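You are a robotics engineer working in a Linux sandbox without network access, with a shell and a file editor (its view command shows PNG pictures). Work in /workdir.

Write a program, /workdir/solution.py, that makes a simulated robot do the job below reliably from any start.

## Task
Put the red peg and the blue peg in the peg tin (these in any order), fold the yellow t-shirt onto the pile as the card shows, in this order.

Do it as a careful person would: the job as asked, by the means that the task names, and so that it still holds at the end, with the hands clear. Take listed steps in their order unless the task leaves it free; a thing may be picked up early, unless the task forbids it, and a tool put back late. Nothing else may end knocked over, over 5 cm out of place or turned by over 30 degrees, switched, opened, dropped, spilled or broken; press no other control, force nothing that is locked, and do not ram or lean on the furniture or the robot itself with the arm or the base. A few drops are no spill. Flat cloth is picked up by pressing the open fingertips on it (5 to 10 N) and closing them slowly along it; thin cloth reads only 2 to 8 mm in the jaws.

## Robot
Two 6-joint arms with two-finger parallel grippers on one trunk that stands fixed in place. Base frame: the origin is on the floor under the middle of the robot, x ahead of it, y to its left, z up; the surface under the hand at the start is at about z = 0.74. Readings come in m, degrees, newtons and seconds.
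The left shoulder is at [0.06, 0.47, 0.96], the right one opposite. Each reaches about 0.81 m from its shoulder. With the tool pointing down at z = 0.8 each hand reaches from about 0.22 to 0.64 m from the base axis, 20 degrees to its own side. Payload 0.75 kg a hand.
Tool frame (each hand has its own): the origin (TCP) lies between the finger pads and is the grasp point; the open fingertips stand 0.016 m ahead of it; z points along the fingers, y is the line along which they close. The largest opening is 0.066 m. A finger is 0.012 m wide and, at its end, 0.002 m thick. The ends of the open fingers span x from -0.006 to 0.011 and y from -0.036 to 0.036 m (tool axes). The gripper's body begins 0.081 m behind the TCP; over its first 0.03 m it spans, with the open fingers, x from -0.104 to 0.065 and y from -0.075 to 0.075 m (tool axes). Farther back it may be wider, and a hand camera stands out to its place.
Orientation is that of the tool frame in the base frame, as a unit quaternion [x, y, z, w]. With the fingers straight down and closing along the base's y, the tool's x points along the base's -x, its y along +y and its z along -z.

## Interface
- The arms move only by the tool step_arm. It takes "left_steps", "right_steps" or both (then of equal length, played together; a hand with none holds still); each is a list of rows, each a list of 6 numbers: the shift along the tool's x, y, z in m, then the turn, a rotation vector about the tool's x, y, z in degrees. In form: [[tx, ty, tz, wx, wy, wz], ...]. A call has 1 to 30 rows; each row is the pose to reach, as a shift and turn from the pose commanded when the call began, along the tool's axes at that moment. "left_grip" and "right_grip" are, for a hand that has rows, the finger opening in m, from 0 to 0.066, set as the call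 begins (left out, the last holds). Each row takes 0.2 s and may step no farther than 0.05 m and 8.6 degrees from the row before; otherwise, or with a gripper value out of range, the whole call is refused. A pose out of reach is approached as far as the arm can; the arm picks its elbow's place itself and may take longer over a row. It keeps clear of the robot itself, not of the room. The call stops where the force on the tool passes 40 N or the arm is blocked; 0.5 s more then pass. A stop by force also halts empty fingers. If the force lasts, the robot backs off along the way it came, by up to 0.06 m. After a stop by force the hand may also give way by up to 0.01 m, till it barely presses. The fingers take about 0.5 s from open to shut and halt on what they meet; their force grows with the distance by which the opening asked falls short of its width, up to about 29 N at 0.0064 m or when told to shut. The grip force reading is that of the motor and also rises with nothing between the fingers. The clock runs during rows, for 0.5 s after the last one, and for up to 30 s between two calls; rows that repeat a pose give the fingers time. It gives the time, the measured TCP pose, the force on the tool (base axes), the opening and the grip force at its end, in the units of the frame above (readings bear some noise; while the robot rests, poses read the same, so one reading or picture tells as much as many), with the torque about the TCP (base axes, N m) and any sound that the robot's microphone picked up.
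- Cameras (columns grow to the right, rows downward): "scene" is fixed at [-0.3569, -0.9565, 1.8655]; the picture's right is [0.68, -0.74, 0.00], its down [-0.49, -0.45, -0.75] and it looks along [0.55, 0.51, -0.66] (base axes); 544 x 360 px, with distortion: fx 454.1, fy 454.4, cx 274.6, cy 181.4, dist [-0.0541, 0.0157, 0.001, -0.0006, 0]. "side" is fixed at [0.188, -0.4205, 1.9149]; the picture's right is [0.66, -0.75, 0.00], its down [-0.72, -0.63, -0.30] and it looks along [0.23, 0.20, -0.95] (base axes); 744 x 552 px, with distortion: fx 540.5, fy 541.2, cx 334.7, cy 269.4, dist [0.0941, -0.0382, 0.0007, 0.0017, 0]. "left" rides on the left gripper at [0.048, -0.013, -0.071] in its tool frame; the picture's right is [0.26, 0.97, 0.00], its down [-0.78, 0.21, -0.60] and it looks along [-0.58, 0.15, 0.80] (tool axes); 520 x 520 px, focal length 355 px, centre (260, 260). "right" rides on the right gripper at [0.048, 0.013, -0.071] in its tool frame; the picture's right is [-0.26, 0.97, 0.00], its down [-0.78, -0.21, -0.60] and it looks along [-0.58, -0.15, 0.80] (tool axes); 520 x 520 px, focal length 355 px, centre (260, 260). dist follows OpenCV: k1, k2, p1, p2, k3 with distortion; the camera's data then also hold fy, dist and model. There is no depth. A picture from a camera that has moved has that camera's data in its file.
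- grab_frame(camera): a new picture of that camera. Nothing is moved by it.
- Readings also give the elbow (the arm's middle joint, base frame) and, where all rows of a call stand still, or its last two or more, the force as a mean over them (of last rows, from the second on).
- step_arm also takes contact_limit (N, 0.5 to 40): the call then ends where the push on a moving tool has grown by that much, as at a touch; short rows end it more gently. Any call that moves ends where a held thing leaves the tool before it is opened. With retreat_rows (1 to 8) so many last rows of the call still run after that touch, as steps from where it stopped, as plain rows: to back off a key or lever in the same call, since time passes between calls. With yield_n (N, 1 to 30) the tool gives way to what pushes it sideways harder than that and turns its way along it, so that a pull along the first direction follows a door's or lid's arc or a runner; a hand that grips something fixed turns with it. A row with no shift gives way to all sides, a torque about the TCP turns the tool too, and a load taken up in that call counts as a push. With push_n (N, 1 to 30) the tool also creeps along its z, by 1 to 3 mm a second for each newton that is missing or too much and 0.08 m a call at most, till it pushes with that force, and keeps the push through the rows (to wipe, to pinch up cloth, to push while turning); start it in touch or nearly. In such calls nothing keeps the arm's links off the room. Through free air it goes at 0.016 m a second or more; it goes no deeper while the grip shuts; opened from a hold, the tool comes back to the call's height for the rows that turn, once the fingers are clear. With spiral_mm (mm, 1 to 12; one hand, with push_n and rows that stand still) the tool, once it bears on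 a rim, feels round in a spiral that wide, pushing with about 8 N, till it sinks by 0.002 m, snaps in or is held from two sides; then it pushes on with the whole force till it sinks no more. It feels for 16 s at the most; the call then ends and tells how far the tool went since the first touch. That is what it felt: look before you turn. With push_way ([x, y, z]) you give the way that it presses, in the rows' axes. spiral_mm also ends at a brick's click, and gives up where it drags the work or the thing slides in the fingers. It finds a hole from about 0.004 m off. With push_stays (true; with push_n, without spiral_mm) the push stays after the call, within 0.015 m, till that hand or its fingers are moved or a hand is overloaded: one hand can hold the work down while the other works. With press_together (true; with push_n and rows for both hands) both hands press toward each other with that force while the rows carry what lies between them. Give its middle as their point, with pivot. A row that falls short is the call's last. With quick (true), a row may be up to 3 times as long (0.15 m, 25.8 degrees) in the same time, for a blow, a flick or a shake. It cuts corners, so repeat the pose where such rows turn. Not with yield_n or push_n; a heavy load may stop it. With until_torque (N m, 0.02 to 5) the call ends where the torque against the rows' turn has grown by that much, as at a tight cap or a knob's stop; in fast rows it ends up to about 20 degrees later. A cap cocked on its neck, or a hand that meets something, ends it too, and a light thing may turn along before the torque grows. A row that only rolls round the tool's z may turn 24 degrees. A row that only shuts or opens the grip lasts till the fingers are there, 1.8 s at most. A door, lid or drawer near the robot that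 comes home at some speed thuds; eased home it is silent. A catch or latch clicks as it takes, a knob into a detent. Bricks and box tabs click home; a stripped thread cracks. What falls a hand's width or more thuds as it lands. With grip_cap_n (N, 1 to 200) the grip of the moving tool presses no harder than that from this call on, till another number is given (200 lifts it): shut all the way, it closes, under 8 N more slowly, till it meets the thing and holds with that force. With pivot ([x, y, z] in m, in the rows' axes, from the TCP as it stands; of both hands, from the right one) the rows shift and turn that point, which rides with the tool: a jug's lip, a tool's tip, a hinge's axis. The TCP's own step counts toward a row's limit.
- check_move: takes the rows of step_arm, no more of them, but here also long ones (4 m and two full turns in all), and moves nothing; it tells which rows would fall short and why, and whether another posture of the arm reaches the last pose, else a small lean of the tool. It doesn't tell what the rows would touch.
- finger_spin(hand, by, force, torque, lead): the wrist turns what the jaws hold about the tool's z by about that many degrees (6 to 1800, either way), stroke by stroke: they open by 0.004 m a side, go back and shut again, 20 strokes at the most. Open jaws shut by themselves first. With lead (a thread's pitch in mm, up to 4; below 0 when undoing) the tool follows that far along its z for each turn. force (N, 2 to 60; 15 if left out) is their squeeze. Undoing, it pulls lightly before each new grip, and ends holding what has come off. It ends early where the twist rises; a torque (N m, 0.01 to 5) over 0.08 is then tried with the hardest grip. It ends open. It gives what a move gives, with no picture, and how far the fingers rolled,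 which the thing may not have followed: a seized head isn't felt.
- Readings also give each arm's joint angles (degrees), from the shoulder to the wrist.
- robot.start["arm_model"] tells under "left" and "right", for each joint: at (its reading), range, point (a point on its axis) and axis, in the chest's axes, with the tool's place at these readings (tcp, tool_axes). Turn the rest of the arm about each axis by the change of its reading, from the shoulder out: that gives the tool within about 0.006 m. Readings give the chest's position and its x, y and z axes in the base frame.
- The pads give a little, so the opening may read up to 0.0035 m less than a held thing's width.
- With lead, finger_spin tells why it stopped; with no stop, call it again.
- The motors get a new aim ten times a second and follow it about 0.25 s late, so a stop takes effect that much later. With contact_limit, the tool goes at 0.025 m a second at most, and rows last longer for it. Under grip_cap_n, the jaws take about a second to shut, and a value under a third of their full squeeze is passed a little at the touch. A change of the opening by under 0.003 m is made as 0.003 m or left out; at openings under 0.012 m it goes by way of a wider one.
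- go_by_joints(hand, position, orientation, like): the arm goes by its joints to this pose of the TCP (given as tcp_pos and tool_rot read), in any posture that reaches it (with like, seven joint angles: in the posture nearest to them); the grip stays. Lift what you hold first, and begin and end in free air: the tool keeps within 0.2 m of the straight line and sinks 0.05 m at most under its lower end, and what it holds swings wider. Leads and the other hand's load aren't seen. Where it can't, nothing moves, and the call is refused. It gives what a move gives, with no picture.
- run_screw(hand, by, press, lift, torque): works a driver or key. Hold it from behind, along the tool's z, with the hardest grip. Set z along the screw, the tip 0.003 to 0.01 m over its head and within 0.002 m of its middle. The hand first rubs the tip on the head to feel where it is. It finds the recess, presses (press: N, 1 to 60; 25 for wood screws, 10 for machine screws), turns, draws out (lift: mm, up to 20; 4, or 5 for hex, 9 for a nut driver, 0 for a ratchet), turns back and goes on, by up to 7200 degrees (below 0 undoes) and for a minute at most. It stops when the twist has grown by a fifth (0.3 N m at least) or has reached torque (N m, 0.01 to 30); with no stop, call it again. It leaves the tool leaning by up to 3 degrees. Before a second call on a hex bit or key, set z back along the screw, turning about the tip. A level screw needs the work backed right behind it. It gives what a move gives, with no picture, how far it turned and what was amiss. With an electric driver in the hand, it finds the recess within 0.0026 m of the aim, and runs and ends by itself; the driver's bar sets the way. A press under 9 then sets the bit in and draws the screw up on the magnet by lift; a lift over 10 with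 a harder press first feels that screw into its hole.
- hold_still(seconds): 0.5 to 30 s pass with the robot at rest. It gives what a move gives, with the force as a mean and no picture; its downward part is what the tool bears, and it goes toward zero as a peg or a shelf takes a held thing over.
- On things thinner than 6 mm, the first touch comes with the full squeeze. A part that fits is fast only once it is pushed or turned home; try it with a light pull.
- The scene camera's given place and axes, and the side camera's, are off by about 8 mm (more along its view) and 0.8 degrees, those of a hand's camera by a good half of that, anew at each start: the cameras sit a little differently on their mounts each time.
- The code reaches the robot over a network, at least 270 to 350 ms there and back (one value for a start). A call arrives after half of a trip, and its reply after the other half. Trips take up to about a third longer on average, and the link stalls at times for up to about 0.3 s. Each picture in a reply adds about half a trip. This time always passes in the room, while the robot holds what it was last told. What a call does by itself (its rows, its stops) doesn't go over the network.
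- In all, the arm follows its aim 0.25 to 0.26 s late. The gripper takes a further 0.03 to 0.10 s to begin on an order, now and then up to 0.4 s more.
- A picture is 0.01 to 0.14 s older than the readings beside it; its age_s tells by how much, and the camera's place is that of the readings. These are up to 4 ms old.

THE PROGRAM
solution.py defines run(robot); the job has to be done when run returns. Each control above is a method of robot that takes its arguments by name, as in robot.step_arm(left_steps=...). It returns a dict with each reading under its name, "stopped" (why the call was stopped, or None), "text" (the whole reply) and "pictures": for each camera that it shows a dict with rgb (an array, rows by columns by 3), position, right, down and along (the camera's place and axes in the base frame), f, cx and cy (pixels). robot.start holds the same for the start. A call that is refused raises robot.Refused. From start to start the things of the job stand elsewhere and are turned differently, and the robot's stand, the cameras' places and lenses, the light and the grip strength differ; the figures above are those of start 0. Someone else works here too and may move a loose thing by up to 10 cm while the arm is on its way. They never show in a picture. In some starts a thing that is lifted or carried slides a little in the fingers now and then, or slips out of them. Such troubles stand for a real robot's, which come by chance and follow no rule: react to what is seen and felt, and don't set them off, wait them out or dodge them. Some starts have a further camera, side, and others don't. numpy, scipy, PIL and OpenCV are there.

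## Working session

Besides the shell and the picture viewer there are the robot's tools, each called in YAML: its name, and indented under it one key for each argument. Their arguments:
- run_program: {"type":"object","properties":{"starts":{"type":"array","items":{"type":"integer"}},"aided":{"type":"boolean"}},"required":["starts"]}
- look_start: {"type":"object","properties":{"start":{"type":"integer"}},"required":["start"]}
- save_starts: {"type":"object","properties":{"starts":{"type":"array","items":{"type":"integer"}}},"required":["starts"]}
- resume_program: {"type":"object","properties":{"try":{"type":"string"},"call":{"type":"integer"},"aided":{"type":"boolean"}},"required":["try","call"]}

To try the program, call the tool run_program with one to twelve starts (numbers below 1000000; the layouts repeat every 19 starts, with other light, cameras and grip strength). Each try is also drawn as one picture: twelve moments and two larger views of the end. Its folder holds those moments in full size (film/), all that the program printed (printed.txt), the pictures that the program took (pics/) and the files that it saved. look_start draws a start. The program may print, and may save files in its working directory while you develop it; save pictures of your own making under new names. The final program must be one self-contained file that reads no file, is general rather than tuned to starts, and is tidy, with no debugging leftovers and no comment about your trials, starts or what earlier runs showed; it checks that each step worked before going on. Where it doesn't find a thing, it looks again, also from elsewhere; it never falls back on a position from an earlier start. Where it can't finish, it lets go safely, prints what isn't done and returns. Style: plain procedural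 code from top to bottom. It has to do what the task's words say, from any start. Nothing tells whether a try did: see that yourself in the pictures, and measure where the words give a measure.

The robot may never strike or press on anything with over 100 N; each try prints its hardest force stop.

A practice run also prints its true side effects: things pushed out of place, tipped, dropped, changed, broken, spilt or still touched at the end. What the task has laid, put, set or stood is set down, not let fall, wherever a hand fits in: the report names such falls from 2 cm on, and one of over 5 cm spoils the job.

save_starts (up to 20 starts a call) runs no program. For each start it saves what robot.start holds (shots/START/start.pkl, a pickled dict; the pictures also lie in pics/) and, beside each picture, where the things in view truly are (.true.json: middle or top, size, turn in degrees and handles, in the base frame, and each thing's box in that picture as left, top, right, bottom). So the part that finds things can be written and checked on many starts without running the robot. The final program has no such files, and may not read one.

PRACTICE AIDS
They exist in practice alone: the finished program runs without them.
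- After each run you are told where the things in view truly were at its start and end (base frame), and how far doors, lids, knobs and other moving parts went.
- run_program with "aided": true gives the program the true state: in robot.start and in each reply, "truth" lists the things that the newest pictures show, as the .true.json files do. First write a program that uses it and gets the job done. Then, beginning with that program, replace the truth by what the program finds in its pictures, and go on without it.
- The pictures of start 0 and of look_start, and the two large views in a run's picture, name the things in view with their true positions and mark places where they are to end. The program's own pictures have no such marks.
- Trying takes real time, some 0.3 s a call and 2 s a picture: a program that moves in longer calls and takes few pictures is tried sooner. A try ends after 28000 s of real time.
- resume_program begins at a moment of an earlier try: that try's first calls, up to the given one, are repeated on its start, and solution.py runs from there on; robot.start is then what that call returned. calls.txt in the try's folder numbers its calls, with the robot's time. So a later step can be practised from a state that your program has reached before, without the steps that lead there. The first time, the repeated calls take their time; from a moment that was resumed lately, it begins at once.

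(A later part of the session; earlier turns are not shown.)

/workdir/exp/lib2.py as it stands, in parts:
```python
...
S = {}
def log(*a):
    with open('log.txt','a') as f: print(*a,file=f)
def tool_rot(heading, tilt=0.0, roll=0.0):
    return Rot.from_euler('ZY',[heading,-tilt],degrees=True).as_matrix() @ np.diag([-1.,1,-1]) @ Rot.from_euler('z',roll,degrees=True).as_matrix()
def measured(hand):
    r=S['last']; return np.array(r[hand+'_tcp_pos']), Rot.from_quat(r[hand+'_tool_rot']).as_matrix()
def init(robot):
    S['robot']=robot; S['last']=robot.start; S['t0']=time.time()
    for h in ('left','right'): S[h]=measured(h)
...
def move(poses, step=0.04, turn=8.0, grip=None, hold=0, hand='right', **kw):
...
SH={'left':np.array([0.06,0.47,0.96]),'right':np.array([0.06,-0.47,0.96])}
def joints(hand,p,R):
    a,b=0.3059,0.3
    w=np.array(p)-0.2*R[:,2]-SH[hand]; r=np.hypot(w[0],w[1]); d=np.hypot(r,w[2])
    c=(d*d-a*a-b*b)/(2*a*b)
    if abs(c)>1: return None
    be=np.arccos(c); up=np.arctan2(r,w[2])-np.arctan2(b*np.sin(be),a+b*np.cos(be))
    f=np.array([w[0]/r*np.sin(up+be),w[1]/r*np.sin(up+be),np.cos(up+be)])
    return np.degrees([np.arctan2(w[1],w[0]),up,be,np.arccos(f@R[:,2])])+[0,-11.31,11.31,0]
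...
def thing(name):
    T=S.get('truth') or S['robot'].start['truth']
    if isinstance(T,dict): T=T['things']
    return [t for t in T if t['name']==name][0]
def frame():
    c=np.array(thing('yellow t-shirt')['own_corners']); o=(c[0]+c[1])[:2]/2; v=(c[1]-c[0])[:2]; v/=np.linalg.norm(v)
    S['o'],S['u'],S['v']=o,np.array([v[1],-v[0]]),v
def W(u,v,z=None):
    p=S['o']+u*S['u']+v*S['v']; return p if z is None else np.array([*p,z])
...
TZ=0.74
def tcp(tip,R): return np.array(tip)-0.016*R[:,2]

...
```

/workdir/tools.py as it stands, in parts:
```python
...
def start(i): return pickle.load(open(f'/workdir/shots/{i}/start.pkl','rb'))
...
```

View /workdir/v/a.png

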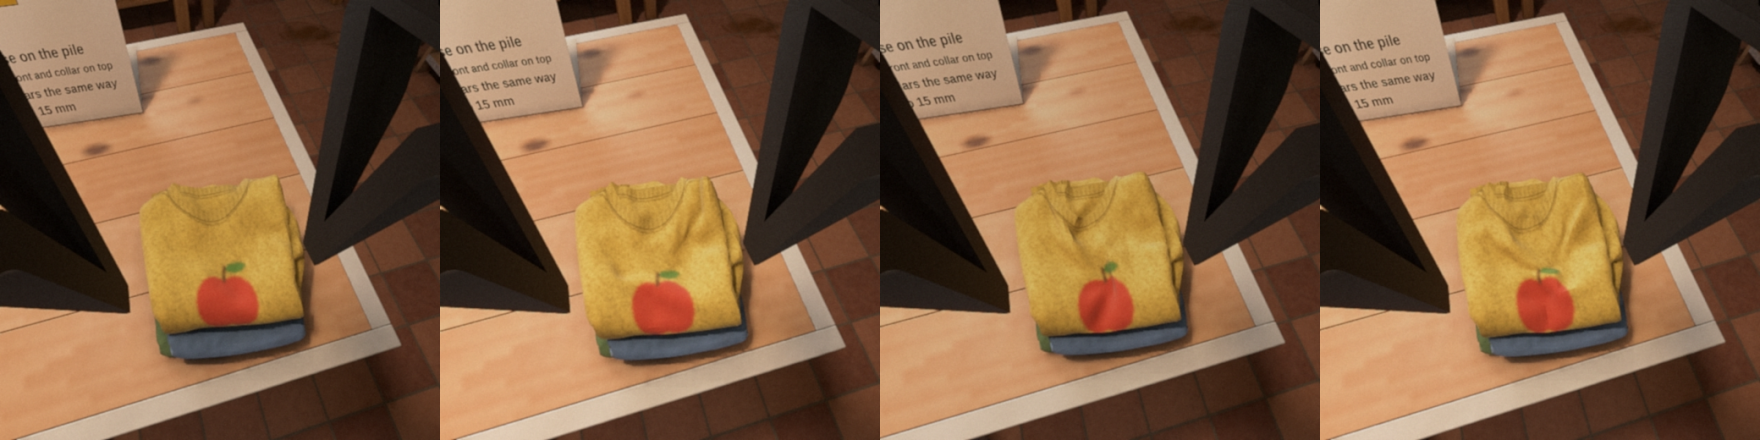

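```bash
cd /workdir
cat exp/lib2.py > solution.py; cat >> solution.py <<'E'
import pickle
LOG=[]
def clearstand(p,R):
    B=np.array([[x,y,-0.081] for x in (-0.104,0.075) for y in (-0.075,0.075)])@R.T+p
    return np.all((B[:,0]>0.19)|(B[:,2]>0.92))
def shot(hand,tag):
    r=S['robot'].grab_frame(camera=hand); S['truth']=r.get('truth'); p,R=measured(hand)
    LOG.append(dict(tag=tag,hand=hand,cam=r['pictures'][hand],p=p,R=R,truth=r.get('truth'),q=S['last'][hand+'_joint angles']))
def look(hand,pt,dist,hd,tag):
    sg=1 if hand=='right' else -1
    ray=np.array([-0.44,-0.115*sg,0.89]); cam=np.array([0.048,0.013*sg,-0.071])
    for t in range(-20,45,4):
        R=tool_rot(hd,t); p=np.array(pt)-R@(ray*dist+cam); q=joints(hand,p,R)
        if q is not None and q[1]<67 and q[2]>22 and q[3]<120 and clearstand(p,R): break
    move([(p,R)],step=0.049,turn=8.5,hand=hand,grip=0.066); log(tag,t,p,S['last'][hand+'_joint angles']); shot(hand,tag)
def az(hand,p): return np.degrees(np.arctan2(p[1]-SH[hand][1],p[0]-SH[hand][0]))
def hover(hand,pt,hd,tag,z=0.05):
    for t in sorted(range(-24,45,3),key=abs):
        R=tool_rot(hd,t); p=tcp([pt[0],pt[1],TZ+z],R); q=joints(hand,p,R)
        if q is not None and q[1]<67 and q[2]>20 and q[3]<122 and clearstand(p,R): break
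    else: log('no hover',tag); return
    c=S[hand]; move([(np.array([*c[0][:2],max(c[0][2],0.87)]),c[1]),(p+[0,0,0.05],R),(p,R)],step=0.049,turn=8.5,hand=hand); log(tag,t); shot(hand,tag)
def run(robot):
    init(robot); T={t['name']:t for t in (robot.start['truth']['things'] if isinstance(robot.start['truth'],dict) else robot.start['truth'])}; frame()
    look('right',(0.44,-0.66,TZ),0.42,-15,'pile0')
    look('left',(0.40,0.22,TZ),0.42,-25,'L1'); look('left',(0.38,0.0,TZ),0.42,-45,'L2')
    for n in ('red peg','blue peg'):
        if n in T: a=az('left',T[n]['centre']); hover('left',T[n]['centre'],a+(T[n]['yaw']-a+90)%180-90,n,z=0.07)
    c=T['peg tin']['centre']; look('left',(*c[:2],0.775),0.24,az('left',c),'tin')
    move([((0.30,0.55,1.0),tool_rot(0))],hand='left',step=0.049)
    look('right',(0.45,-0.25,TZ),0.5,15,'shirt0'); look('right',W(0.2,0,TZ),0.45,10,'shirt1')
    hover('right',W(0.30,-0.225),-24,'sleeveR'); hover('right',W(0.30,0.225),30,'sleeveL')
    try:
        move([((0.35,-0.5,1.05),tool_rot(0))],step=0.049); look('right',(0.44,-0.66,TZ),0.42,-15,'pile1')
        t=thing('folded blue t-shirt'); look('right',(*t['centre'][:2],0.782),0.36,t['yaw']+90,'pile2'); look('right',(*t['centre'][:2],0.782),0.25,t['yaw']+90,'pile3')
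    except Exception as e: log(e)
    pickle.dump((T,LOG),open('survey.pkl','wb'))
E
```

```text
(no output)
```

run_program:
  starts: [0,1,3,5,6,9,10,12,13,15,17,18]
  aided: true

```text
start 0: the program ran to its end; ended at 43 s after 28 calls; force stops 0; side effects: none; picture: runs/013_start0/film.png
truly, at the start (base frame, m): red peg middle [0.324, 0.203, 0.748], turned -159.0 degrees; wash tin top [0.395, 0.07, 0.744], turned -90.0 degrees; blue peg middle [0.28, 0.014, 0.748], turned 105.0 degrees; yellow t-shirt middle [0.431, -0.28, 0.742], its own corners (two of the hem, then the upper outer ends) [[0.209, -0.458, 0.742], [0.191, -0.126, 0.742], [0.533, -0.022, 0.743], [0.559, -0.526, 0.743]], the middle of its top edge [0.634, -0.269, 0.742], 100% lying open; peg tin middle [0.395, 0.07, 0.757], turned -90.0 degrees
truly, at the end (base frame, m): red peg middle [0.324, 0.203, 0.748], turned -159.0 degrees; wash tin top [0.395, 0.07, 0.744], turned -90.0 degrees; blue peg middle [0.28, 0.014, 0.748], turned 105.0 degrees; yellow t-shirt middle [0.431, -0.28, 0.742], its own corners (two of the hem, then the upper outer ends) [[0.209, -0.458, 0.742], [0.191, -0.126, 0.742], [0.533, -0.022, 0.743], [0.559, -0.526, 0.743]], the middle of its top edge [0.634, -0.269, 0.742], 100% lying open; folded blue t-shirt middle [0.344, -0.709, 0.771], turned -105.0 degrees; folded green t-shirt middle [0.354, -0.709, 0.75], turned -108.0 degrees; folding card middle [0.756, -0.591, 0.873], turned -93.0 degrees

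start 1: the program ran to its end; ended at 37 s after 26 calls; force stops 0; side effects: none; picture: runs/013_start1/film.png
truly, at the start (base frame, m): red peg middle [0.322, 0.293, 0.748], turned -81.0 degrees; wash tin top [0.445, 0.22, 0.744], turned -90.0 degrees; blue peg middle [0.41, 0.106, 0.748], turned 21.0 degrees; yellow t-shirt middle [0.481, -0.13, 0.742], its own corners (two of the hem, then the upper outer ends) [[0.259, -0.308, 0.742], [0.241, 0.024, 0.742], [0.583, 0.128, 0.743], [0.609, -0.376, 0.743]], the middle of its top edge [0.684, -0.119, 0.742], 100% lying open; peg tin middle [0.445, 0.22, 0.757], turned -90.0 degrees
truly, at the end (base frame, m): red peg middle [0.322, 0.293, 0.748], turned -81.0 degrees; wash tin top [0.445, 0.22, 0.744], turned -90.0 degrees; blue peg middle [0.41, 0.106, 0.748], turned 21.0 degrees; yellow t-shirt middle [0.481, -0.13, 0.742], its own corners (two of the hem, then the upper outer ends) [[0.259, -0.308, 0.742], [0.241, 0.024, 0.742], [0.583, 0.128, 0.743], [0.609, -0.376, 0.743]], the middle of its top edge [0.684, -0.119, 0.742], 100% lying open; folded blue t-shirt middle [0.393, -0.515, 0.771], turned -94.0 degrees; folded green t-shirt middle [0.402, -0.515, 0.75], turned -97.0 degrees; peg tin middle [0.445, 0.22, 0.757], turned -90.0 degrees

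start 3: the program ran to its end; ended at 42 s after 28 calls; force stops 1, the hardest at 40 N; side effects: none; picture: runs/013_start3/film.png
truly, at the start (base frame, m): red peg middle [0.315, -0.003, 0.748], turned -79.0 degrees; wash tin top [0.495, 0.07, 0.744], turned -90.0 degrees; blue peg middle [0.382, 0.029, 0.748], turned -129.0 degrees; yellow t-shirt middle [0.531, -0.28, 0.742], its own corners (two of the hem, then the upper outer ends) [[0.309, -0.458, 0.742], [0.291, -0.126, 0.742], [0.633, -0.022, 0.743], [0.659, -0.526, 0.743]], the middle of its top edge [0.734, -0.269, 0.742], 100% lying open; peg tin middle [0.495, 0.07, 0.757], turned -90.0 degrees
truly, at the end (base frame, m): red peg middle [0.315, -0.003, 0.748], turned -79.0 degrees; wash tin top [0.495, 0.07, 0.744], turned -90.0 degrees; blue peg middle [0.382, 0.029, 0.748], turned -129.0 degrees; yellow t-shirt middle [0.529, -0.281, 0.742], its own corners (two of the hem, then the upper outer ends) [[0.308, -0.458, 0.742], [0.293, -0.125, 0.742], [0.611, -0.028, 0.744], [0.66, -0.524, 0.742]], the middle of its top edge [0.73, -0.266, 0.742], 100% lying open; folded blue t-shirt middle [0.517, -0.669, 0.771], turned -63.0 degrees; folded green t-shirt middle [0.524, -0.664, 0.75], turned -66.0 degrees; folding card middle [0.864, -0.546, 0.873], turned -93.0 degrees

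start 5: the program ran to its end; ended at 45 s after 28 calls; force stops 0; side effects: none; picture: runs/013_start5/film.png
truly, at the start (base frame, m): red peg middle [0.276, 0.146, 0.748], turned -151.0 degrees; wash tin top [0.395, 0.02, 0.744], turned -90.0 degrees; blue peg middle [0.255, -0.077, 0.748], turned 26.0 degrees; yellow t-shirt middle [0.431, -0.33, 0.742], its own corners (two of the hem, then the upper outer ends) [[0.209, -0.508, 0.742], [0.191, -0.176, 0.742], [0.533, -0.072, 0.743], [0.559, -0.576, 0.743]], the middle of its top edge [0.634, -0.319, 0.742], 100% lying open; peg tin middle [0.395, 0.02, 0.757], turned -90.0 degrees
truly, at the end (base frame, m): red peg middle [0.276, 0.146, 0.748], turned -151.0 degrees; wash tin top [0.395, 0.02, 0.744], turned -90.0 degrees; blue peg middle [0.255, -0.077, 0.748], turned 26.0 degrees; yellow t-shirt middle [0.431, -0.33, 0.742], its own corners (two of the hem, then the upper outer ends) [[0.209, -0.508, 0.742], [0.191, -0.176, 0.742], [0.533, -0.072, 0.743], [0.559, -0.576, 0.743]], the middle of its top edge [0.634, -0.319, 0.742], 100% lying open; folded blue t-shirt middle [0.367, -0.737, 0.771], turned -72.0 degrees; folded green t-shirt middle [0.376, -0.726, 0.75], turned -75.0 degrees

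start 6: the program ran to its end; ended at 42 s after 28 calls; force stops 0; side effects: none; picture: runs/013_start6/film.png
truly, at the start (base frame, m): red peg middle [0.369, 0.117, 0.748], turned -80.0 degrees; wash tin top [0.455, 0.08, 0.744], turned 83.0 degrees; blue peg middle [0.317, 0.175, 0.748], turned -79.0 degrees; yellow t-shirt middle [0.531, -0.28, 0.742], its own corners (two of the hem, then the upper outer ends) [[0.309, -0.458, 0.742], [0.291, -0.126, 0.742], [0.633, -0.022, 0.743], [0.659, -0.526, 0.743]], the middle of its top edge [0.734, -0.269, 0.742], 100% lying open; peg tin middle [0.455, 0.08, 0.757], turned 83.0 degrees
truly, at the end (base frame, m): red peg middle [0.369, 0.117, 0.748], turned -80.0 degrees; wash tin top [0.455, 0.08, 0.744], turned 83.0 degrees; blue peg middle [0.317, 0.175, 0.748], turned -79.0 degrees; yellow t-shirt middle [0.531, -0.28, 0.742], its own corners (two of the hem, then the upper outer ends) [[0.309, -0.458, 0.742], [0.291, -0.126, 0.742], [0.633, -0.022, 0.743], [0.659, -0.526, 0.743]], the middle of its top edge [0.734, -0.269, 0.742], 100% lying open; folded blue t-shirt middle [0.545, -0.689, 0.771], turned -85.0 degrees; folded green t-shirt middle [0.557, -0.682, 0.75], turned -88.0 degrees; folding card middle [0.881, -0.497, 0.873], turned -94.0 degrees

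start 9: the program ran to its end; ended at 42 s after 28 calls; force stops 0; side effects: none; picture: runs/013_start9/film.png
truly, at the start (base frame, m): red peg middle [0.388, 0.013, 0.748], turned 99.0 degrees; wash tin top [0.495, 0.02, 0.744], turned -90.0 degrees; blue peg middle [0.402, 0.18, 0.748], turned -90.0 degrees; yellow t-shirt middle [0.531, -0.33, 0.742], its own corners (two of the hem, then the upper outer ends) [[0.309, -0.508, 0.742], [0.291, -0.176, 0.742], [0.633, -0.072, 0.743], [0.659, -0.576, 0.743]], the middle of its top edge [0.734, -0.319, 0.742], 100% lying open; peg tin middle [0.495, 0.02, 0.757], turned -90.0 degrees
truly, at the end (base frame, m): red peg middle [0.388, 0.013, 0.748], turned 99.0 degrees; wash tin top [0.495, 0.02, 0.744], turned -90.0 degrees; blue peg middle [0.402, 0.18, 0.748], turned -90.0 degrees; yellow t-shirt middle [0.531, -0.33, 0.742], its own corners (two of the hem, then the upper outer ends) [[0.309, -0.508, 0.742], [0.291, -0.176, 0.742], [0.633, -0.072, 0.743], [0.659, -0.576, 0.743]], the middle of its top edge [0.734, -0.319, 0.742], 100% lying open; folded blue t-shirt middle [0.523, -0.752, 0.771], turned -87.0 degrees; folded green t-shirt middle [0.535, -0.746, 0.75], turned -90.0 degrees

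start 10: the program ran to its end; ended at 42 s after 28 calls; force stops 0; side effects: none; picture: runs/013_start10/film.png
truly, at the start (base frame, m): red peg middle [0.363, 0.332, 0.748], turned -107.0 degrees; wash tin top [0.445, 0.17, 0.744], turned -90.0 degrees; blue peg middle [0.348, 0.129, 0.748], turned -96.0 degrees; yellow t-shirt middle [0.481, -0.18, 0.742], its own corners (two of the hem, then the upper outer ends) [[0.259, -0.358, 0.742], [0.241, -0.026, 0.742], [0.583, 0.078, 0.743], [0.609, -0.426, 0.743]], the middle of its top edge [0.684, -0.169, 0.742], 100% lying open; peg tin middle [0.445, 0.17, 0.757], turned -90.0 degrees
truly, at the end (base frame, m): red peg middle [0.363, 0.332, 0.748], turned -107.0 degrees; wash tin top [0.445, 0.17, 0.744], turned -90.0 degrees; blue peg middle [0.348, 0.129, 0.748], turned -96.0 degrees; yellow t-shirt middle [0.481, -0.18, 0.742], its own corners (two of the hem, then the upper outer ends) [[0.259, -0.358, 0.742], [0.241, -0.026, 0.742], [0.583, 0.078, 0.743], [0.609, -0.426, 0.743]], the middle of its top edge [0.684, -0.169, 0.742], 100% lying open; folded blue t-shirt middle [0.481, -0.613, 0.771], turned -77.0 degrees; folded green t-shirt middle [0.491, -0.6, 0.75], turned -79.0 degrees; folding card middle [0.792, -0.504, 0.873], turned -92.0 degrees

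start 12: the program ran to its end; ended at 38 s after 26 calls; force stops 0; side effects: none; picture: runs/013_start12/film.png
truly, at the start (base frame, m): red peg middle [0.431, 0.008, 0.748], turned 67.0 degrees; wash tin top [0.326, 0.114, 0.744], turned -177.0 degrees; blue peg middle [0.294, -0.12, 0.748], turned 157.0 degrees; yellow t-shirt middle [0.481, -0.33, 0.742], its own corners (two of the hem, then the upper outer ends) [[0.259, -0.508, 0.742], [0.241, -0.176, 0.742], [0.583, -0.072, 0.743], [0.609, -0.576, 0.743]], the middle of its top edge [0.684, -0.319, 0.742], 100% lying open; peg tin middle [0.326, 0.114, 0.757], turned -177.0 degrees; folded blue t-shirt middle [0.366, -0.677, 0.771], turned -87.0 degrees; folded green t-shirt middle [0.377, -0.671, 0.75], turned -90.0 degrees; folding card middle [0.816, -0.509, 0.873], turned -87.0 degrees
truly, at the end (base frame, m): red peg middle [0.524, 0.024, 0.748], turned 54.0 degrees; wash tin top [0.326, 0.114, 0.744], turned -177.0 degrees; blue peg middle [0.294, -0.12, 0.748], turned 157.0 degrees; yellow t-shirt middle [0.481, -0.33, 0.742], its own corners (two of the hem, then the upper outer ends) [[0.259, -0.508, 0.742], [0.241, -0.176, 0.742], [0.583, -0.072, 0.743], [0.609, -0.576, 0.743]], the middle of its top edge [0.684, -0.319, 0.742], 100% lying open; folded blue t-shirt middle [0.366, -0.677, 0.771], turned -87.0 degrees; folded green t-shirt middle [0.377, -0.671, 0.75], turned -90.0 degrees

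start 13: the program ran to its end; ended at 41 s after 28 calls; force stops 0; side effects: none; picture: runs/013_start13/film.png
truly, at the start (base frame, m): red peg middle [0.308, 0.075, 0.748], turned 177.0 degrees; wash tin top [0.445, 0.07, 0.744], turned -90.0 degrees; blue peg middle [0.368, -0.081, 0.748], turned -5.0 degrees; yellow t-shirt middle [0.481, -0.28, 0.742], its own corners (two of the hem, then the upper outer ends) [[0.259, -0.458, 0.742], [0.241, -0.126, 0.742], [0.583, -0.022, 0.743], [0.609, -0.526, 0.743]], the middle of its top edge [0.684, -0.269, 0.742], 100% lying open; peg tin middle [0.445, 0.07, 0.757], turned -90.0 degrees
truly, at the end (base frame, m): red peg middle [0.308, 0.075, 0.748], turned 177.0 degrees; wash tin top [0.445, 0.07, 0.744], turned -90.0 degrees; blue peg middle [0.368, -0.081, 0.748], turned -5.0 degrees; yellow t-shirt middle [0.481, -0.28, 0.742], its own corners (two of the hem, then the upper outer ends) [[0.259, -0.458, 0.742], [0.241, -0.126, 0.742], [0.583, -0.022, 0.743], [0.609, -0.526, 0.743]], the middle of its top edge [0.684, -0.269, 0.742], 100% lying open; folded blue t-shirt middle [0.48, -0.703, 0.771], turned -70.0 degrees; folded green t-shirt middle [0.488, -0.694, 0.75], turned -73.0 degrees; folding card middle [0.828, -0.569, 0.873], turned -90.0 degrees

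start 15: the program ran to its end; ended at 46 s after 28 calls; force stops 0; side effects: none; picture: runs/013_start15/film.png
truly, at the start (base frame, m): red peg middle [0.292, 0.034, 0.748], turned 126.0 degrees; wash tin top [0.445, 0.17, 0.744], turned -90.0 degrees; blue peg middle [0.298, 0.289, 0.748], turned -153.0 degrees; yellow t-shirt middle [0.481, -0.18, 0.742], its own corners (two of the hem, then the upper outer ends) [[0.259, -0.358, 0.742], [0.241, -0.026, 0.742], [0.583, 0.078, 0.743], [0.609, -0.426, 0.743]], the middle of its top edge [0.684, -0.169, 0.742], 100% lying open; peg tin middle [0.445, 0.17, 0.757], turned -90.0 degrees
truly, at the end (base frame, m): red peg middle [0.292, 0.034, 0.748], turned 126.0 degrees; wash tin top [0.445, 0.17, 0.744], turned -90.0 degrees; blue peg middle [0.298, 0.289, 0.748], turned -153.0 degrees; yellow t-shirt middle [0.481, -0.18, 0.742], its own corners (two of the hem, then the upper outer ends) [[0.259, -0.358, 0.742], [0.241, -0.026, 0.742], [0.583, 0.078, 0.743], [0.609, -0.426, 0.743]], the middle of its top edge [0.684, -0.169, 0.742], 100% lying open; folded blue t-shirt middle [0.498, -0.577, 0.771], turned -67.0 degrees; folded green t-shirt middle [0.506, -0.569, 0.75], turned -70.0 degrees; folding card middle [0.855, -0.442, 0.873], turned -90.0 degrees

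start 17: the program ran to its end; ended at 42 s after 28 calls; force stops 0; side effects: none; picture: runs/013_start17/film.png
truly, at the start (base frame, m): red peg middle [0.328, 0.06, 0.748], turned -82.0 degrees; wash tin top [0.495, 0.12, 0.744], turned -90.0 degrees; blue peg middle [0.392, 0.129, 0.748], turned 123.0 degrees; yellow t-shirt middle [0.531, -0.23, 0.742], its own corners (two of the hem, then the upper outer ends) [[0.309, -0.408, 0.742], [0.291, -0.076, 0.742], [0.633, 0.028, 0.743], [0.659, -0.476, 0.743]], the middle of its top edge [0.734, -0.219, 0.742], 100% lying open; peg tin middle [0.495, 0.12, 0.757], turned -90.0 degrees
truly, at the end (base frame, m): red peg middle [0.328, 0.06, 0.748], turned -82.0 degrees; wash tin top [0.495, 0.12, 0.744], turned -90.0 degrees; blue peg middle [0.392, 0.129, 0.748], turned 123.0 degrees; yellow t-shirt middle [0.531, -0.23, 0.742], its own corners (two of the hem, then the upper outer ends) [[0.309, -0.408, 0.742], [0.291, -0.076, 0.742], [0.633, 0.028, 0.743], [0.659, -0.476, 0.743]], the middle of its top edge [0.734, -0.219, 0.742], 100% lying open; folded blue t-shirt middle [0.455, -0.606, 0.771], turned -76.0 degrees; folded green t-shirt middle [0.465, -0.594, 0.75], turned -78.0 degrees

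start 18: the program ran to its end; ended at 42 s after 28 calls; force stops 0; side effects: none; picture: runs/013_start18/film.png
truly, at the start (base frame, m): red peg middle [0.46, 0.207, 0.748], turned 180.0 degrees; wash tin top [0.545, 0.07, 0.744], turned -90.0 degrees; blue peg middle [0.437, 0.078, 0.748], turned 42.0 degrees; yellow t-shirt middle [0.581, -0.279, 0.742], its own corners (two of the hem, then the upper outer ends) [[0.359, -0.458, 0.742], [0.341, -0.125, 0.742], [0.683, -0.021, 0.743], [0.709, -0.525, 0.743]], the middle of its top edge [0.784, -0.269, 0.742], 100% lying open; peg tin middle [0.545, 0.07, 0.757], turned -90.0 degrees
truly, at the end (base frame, m): red peg middle [0.46, 0.207, 0.748], turned 180.0 degrees; wash tin top [0.545, 0.07, 0.744], turned -90.0 degrees; blue peg middle [0.437, 0.078, 0.748], turned 42.0 degrees; yellow t-shirt middle [0.581, -0.279, 0.742], its own corners (two of the hem, then the upper outer ends) [[0.359, -0.458, 0.742], [0.341, -0.125, 0.742], [0.683, -0.021, 0.743], [0.709, -0.525, 0.743]], the middle of its top edge [0.784, -0.269, 0.742], 100% lying open; folded blue t-shirt middle [0.509, -0.669, 0.771], turned -61.0 degrees; folded green t-shirt middle [0.515, -0.665, 0.75], turned -64.0 degrees
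```

```bash
cd /workdir; ls; cat tools.py
```

```text
exp
pics
runs
shots
show.py
show2.py
solution.py
start0
tools.py
v
import numpy as np, cv2, pickle, json, glob
from PIL import Image
def project(cam, P):
    P=np.asarray(P,float)
    d=P-np.asarray(cam['position'])
    x=d@np.asarray(cam['right']); y=d@np.asarray(cam['down']); z=d@np.asarray(cam['along'])
    z=np.where(z<1e-3,1e-3,z)
    x=x/z;y=y/z
    if 'dist' in cam:
        k1,k2,p1,p2,k3=cam['dist']
        r2=np.minimum(x*x+y*y,2.0)
        s=1+k1*r2+k2*r2*r2+k3*r2**3
        x,y=x*s+2*p1*x*y+p2*(r2+2*x*x), y*s+p1*(r2+2*y*y)+2*p2*x*y
    return np.stack([cam['cx']+cam['f']*x, cam['cy']+cam.get('fy',cam['f'])*y],-1)
def ortho(cam,z=0.742,xr=(0.1,0.95),yr=(-0.95,0.5),res=0.001):
    xs=np.arange(xr[1],xr[0],-res); ys=np.arange(yr[1],yr[0],-res)
    X,Y=np.meshgrid(xs,ys,indexing='ij')
    uv=project(cam,np.stack([X,Y,np.full_like(X,z)],-1)).astype(np.float32)
    return cv2.remap(cam['rgb'],uv[...,0]-0.5,uv[...,1]-0.5,cv2.INTER_CUBIC)
def grid(im,xr=(0.1,0.95),yr=(-0.95,0.5),res=0.001,step=0.1):
    im=im.copy()
    for x in np.arange(np.ceil(xr[0]/step)*step,xr[1],step):
        r=int(round((xr[1]-x)/res)); 
        for y in np.arange(np.ceil(yr[0]/step)*step,yr[1],step):
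            c=int(round((yr[1]-y)/res)); cv2.drawMarker(im,(c,r),(0,0,255),cv2.MARKER_CROSS,7,1)
        cv2.putText(im,f'{x:.2f}',(2,r),0,0.4,(0,255,255))
    for y in np.arange(np.ceil(yr[0]/step)*step,yr[1],step):
        c=int(round((yr[1]-y)/res)); cv2.putText(im,f'{y:.2f}',(c-15,12),0,0.4,(0,255,255))
    return im
def start(i): return pickle.load(open(f'/workdir/shots/{i}/start.pkl','rb'))
def truth(i):
    T={}
    for f in glob.glob(f'/workdir/shots/{i}/pics/*.true.json'):
        for t in json.load(open(f))['things']: T[t['name']]=t
    return T
def loadpic(p):
    c=json.load(open(p.replace('.png','.json'))); c['rgb']=np.array(Image.open(p).convert('RGB'))
    for k in ('position','right','down','along'): c[k]=np.array(c[k])
    return c
def save(im,p): Image.fromarray(im).save(p)
def sheet(ims,cols,p,size=None,labels=None):
    if size: ims=[cv2.resize(i,(int(i.shape[1]*size/i.shape[0]),size),interpolation=cv2.INTER_AREA) for i in ims]
    h=max(i.shape[0] for i in ims); w=max(i.shape[1] for i in ims)
    rows=(len(ims)+cols-1)//cols
    W=np.zeros((rows*h,cols*w,3),np.uint8)
    for k,i in enumerate(ims):
        i=i.copy()
        if labels: cv2.putText(i,str(labels[k]),(4,16),0,0.55,(0,255,0),2)
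        W[(k//cols)*h:(k//cols)*h+i.shape[0],(k%cols)*w:(k%cols)*w+i.shape[1]]=i
    save(W,p)
```

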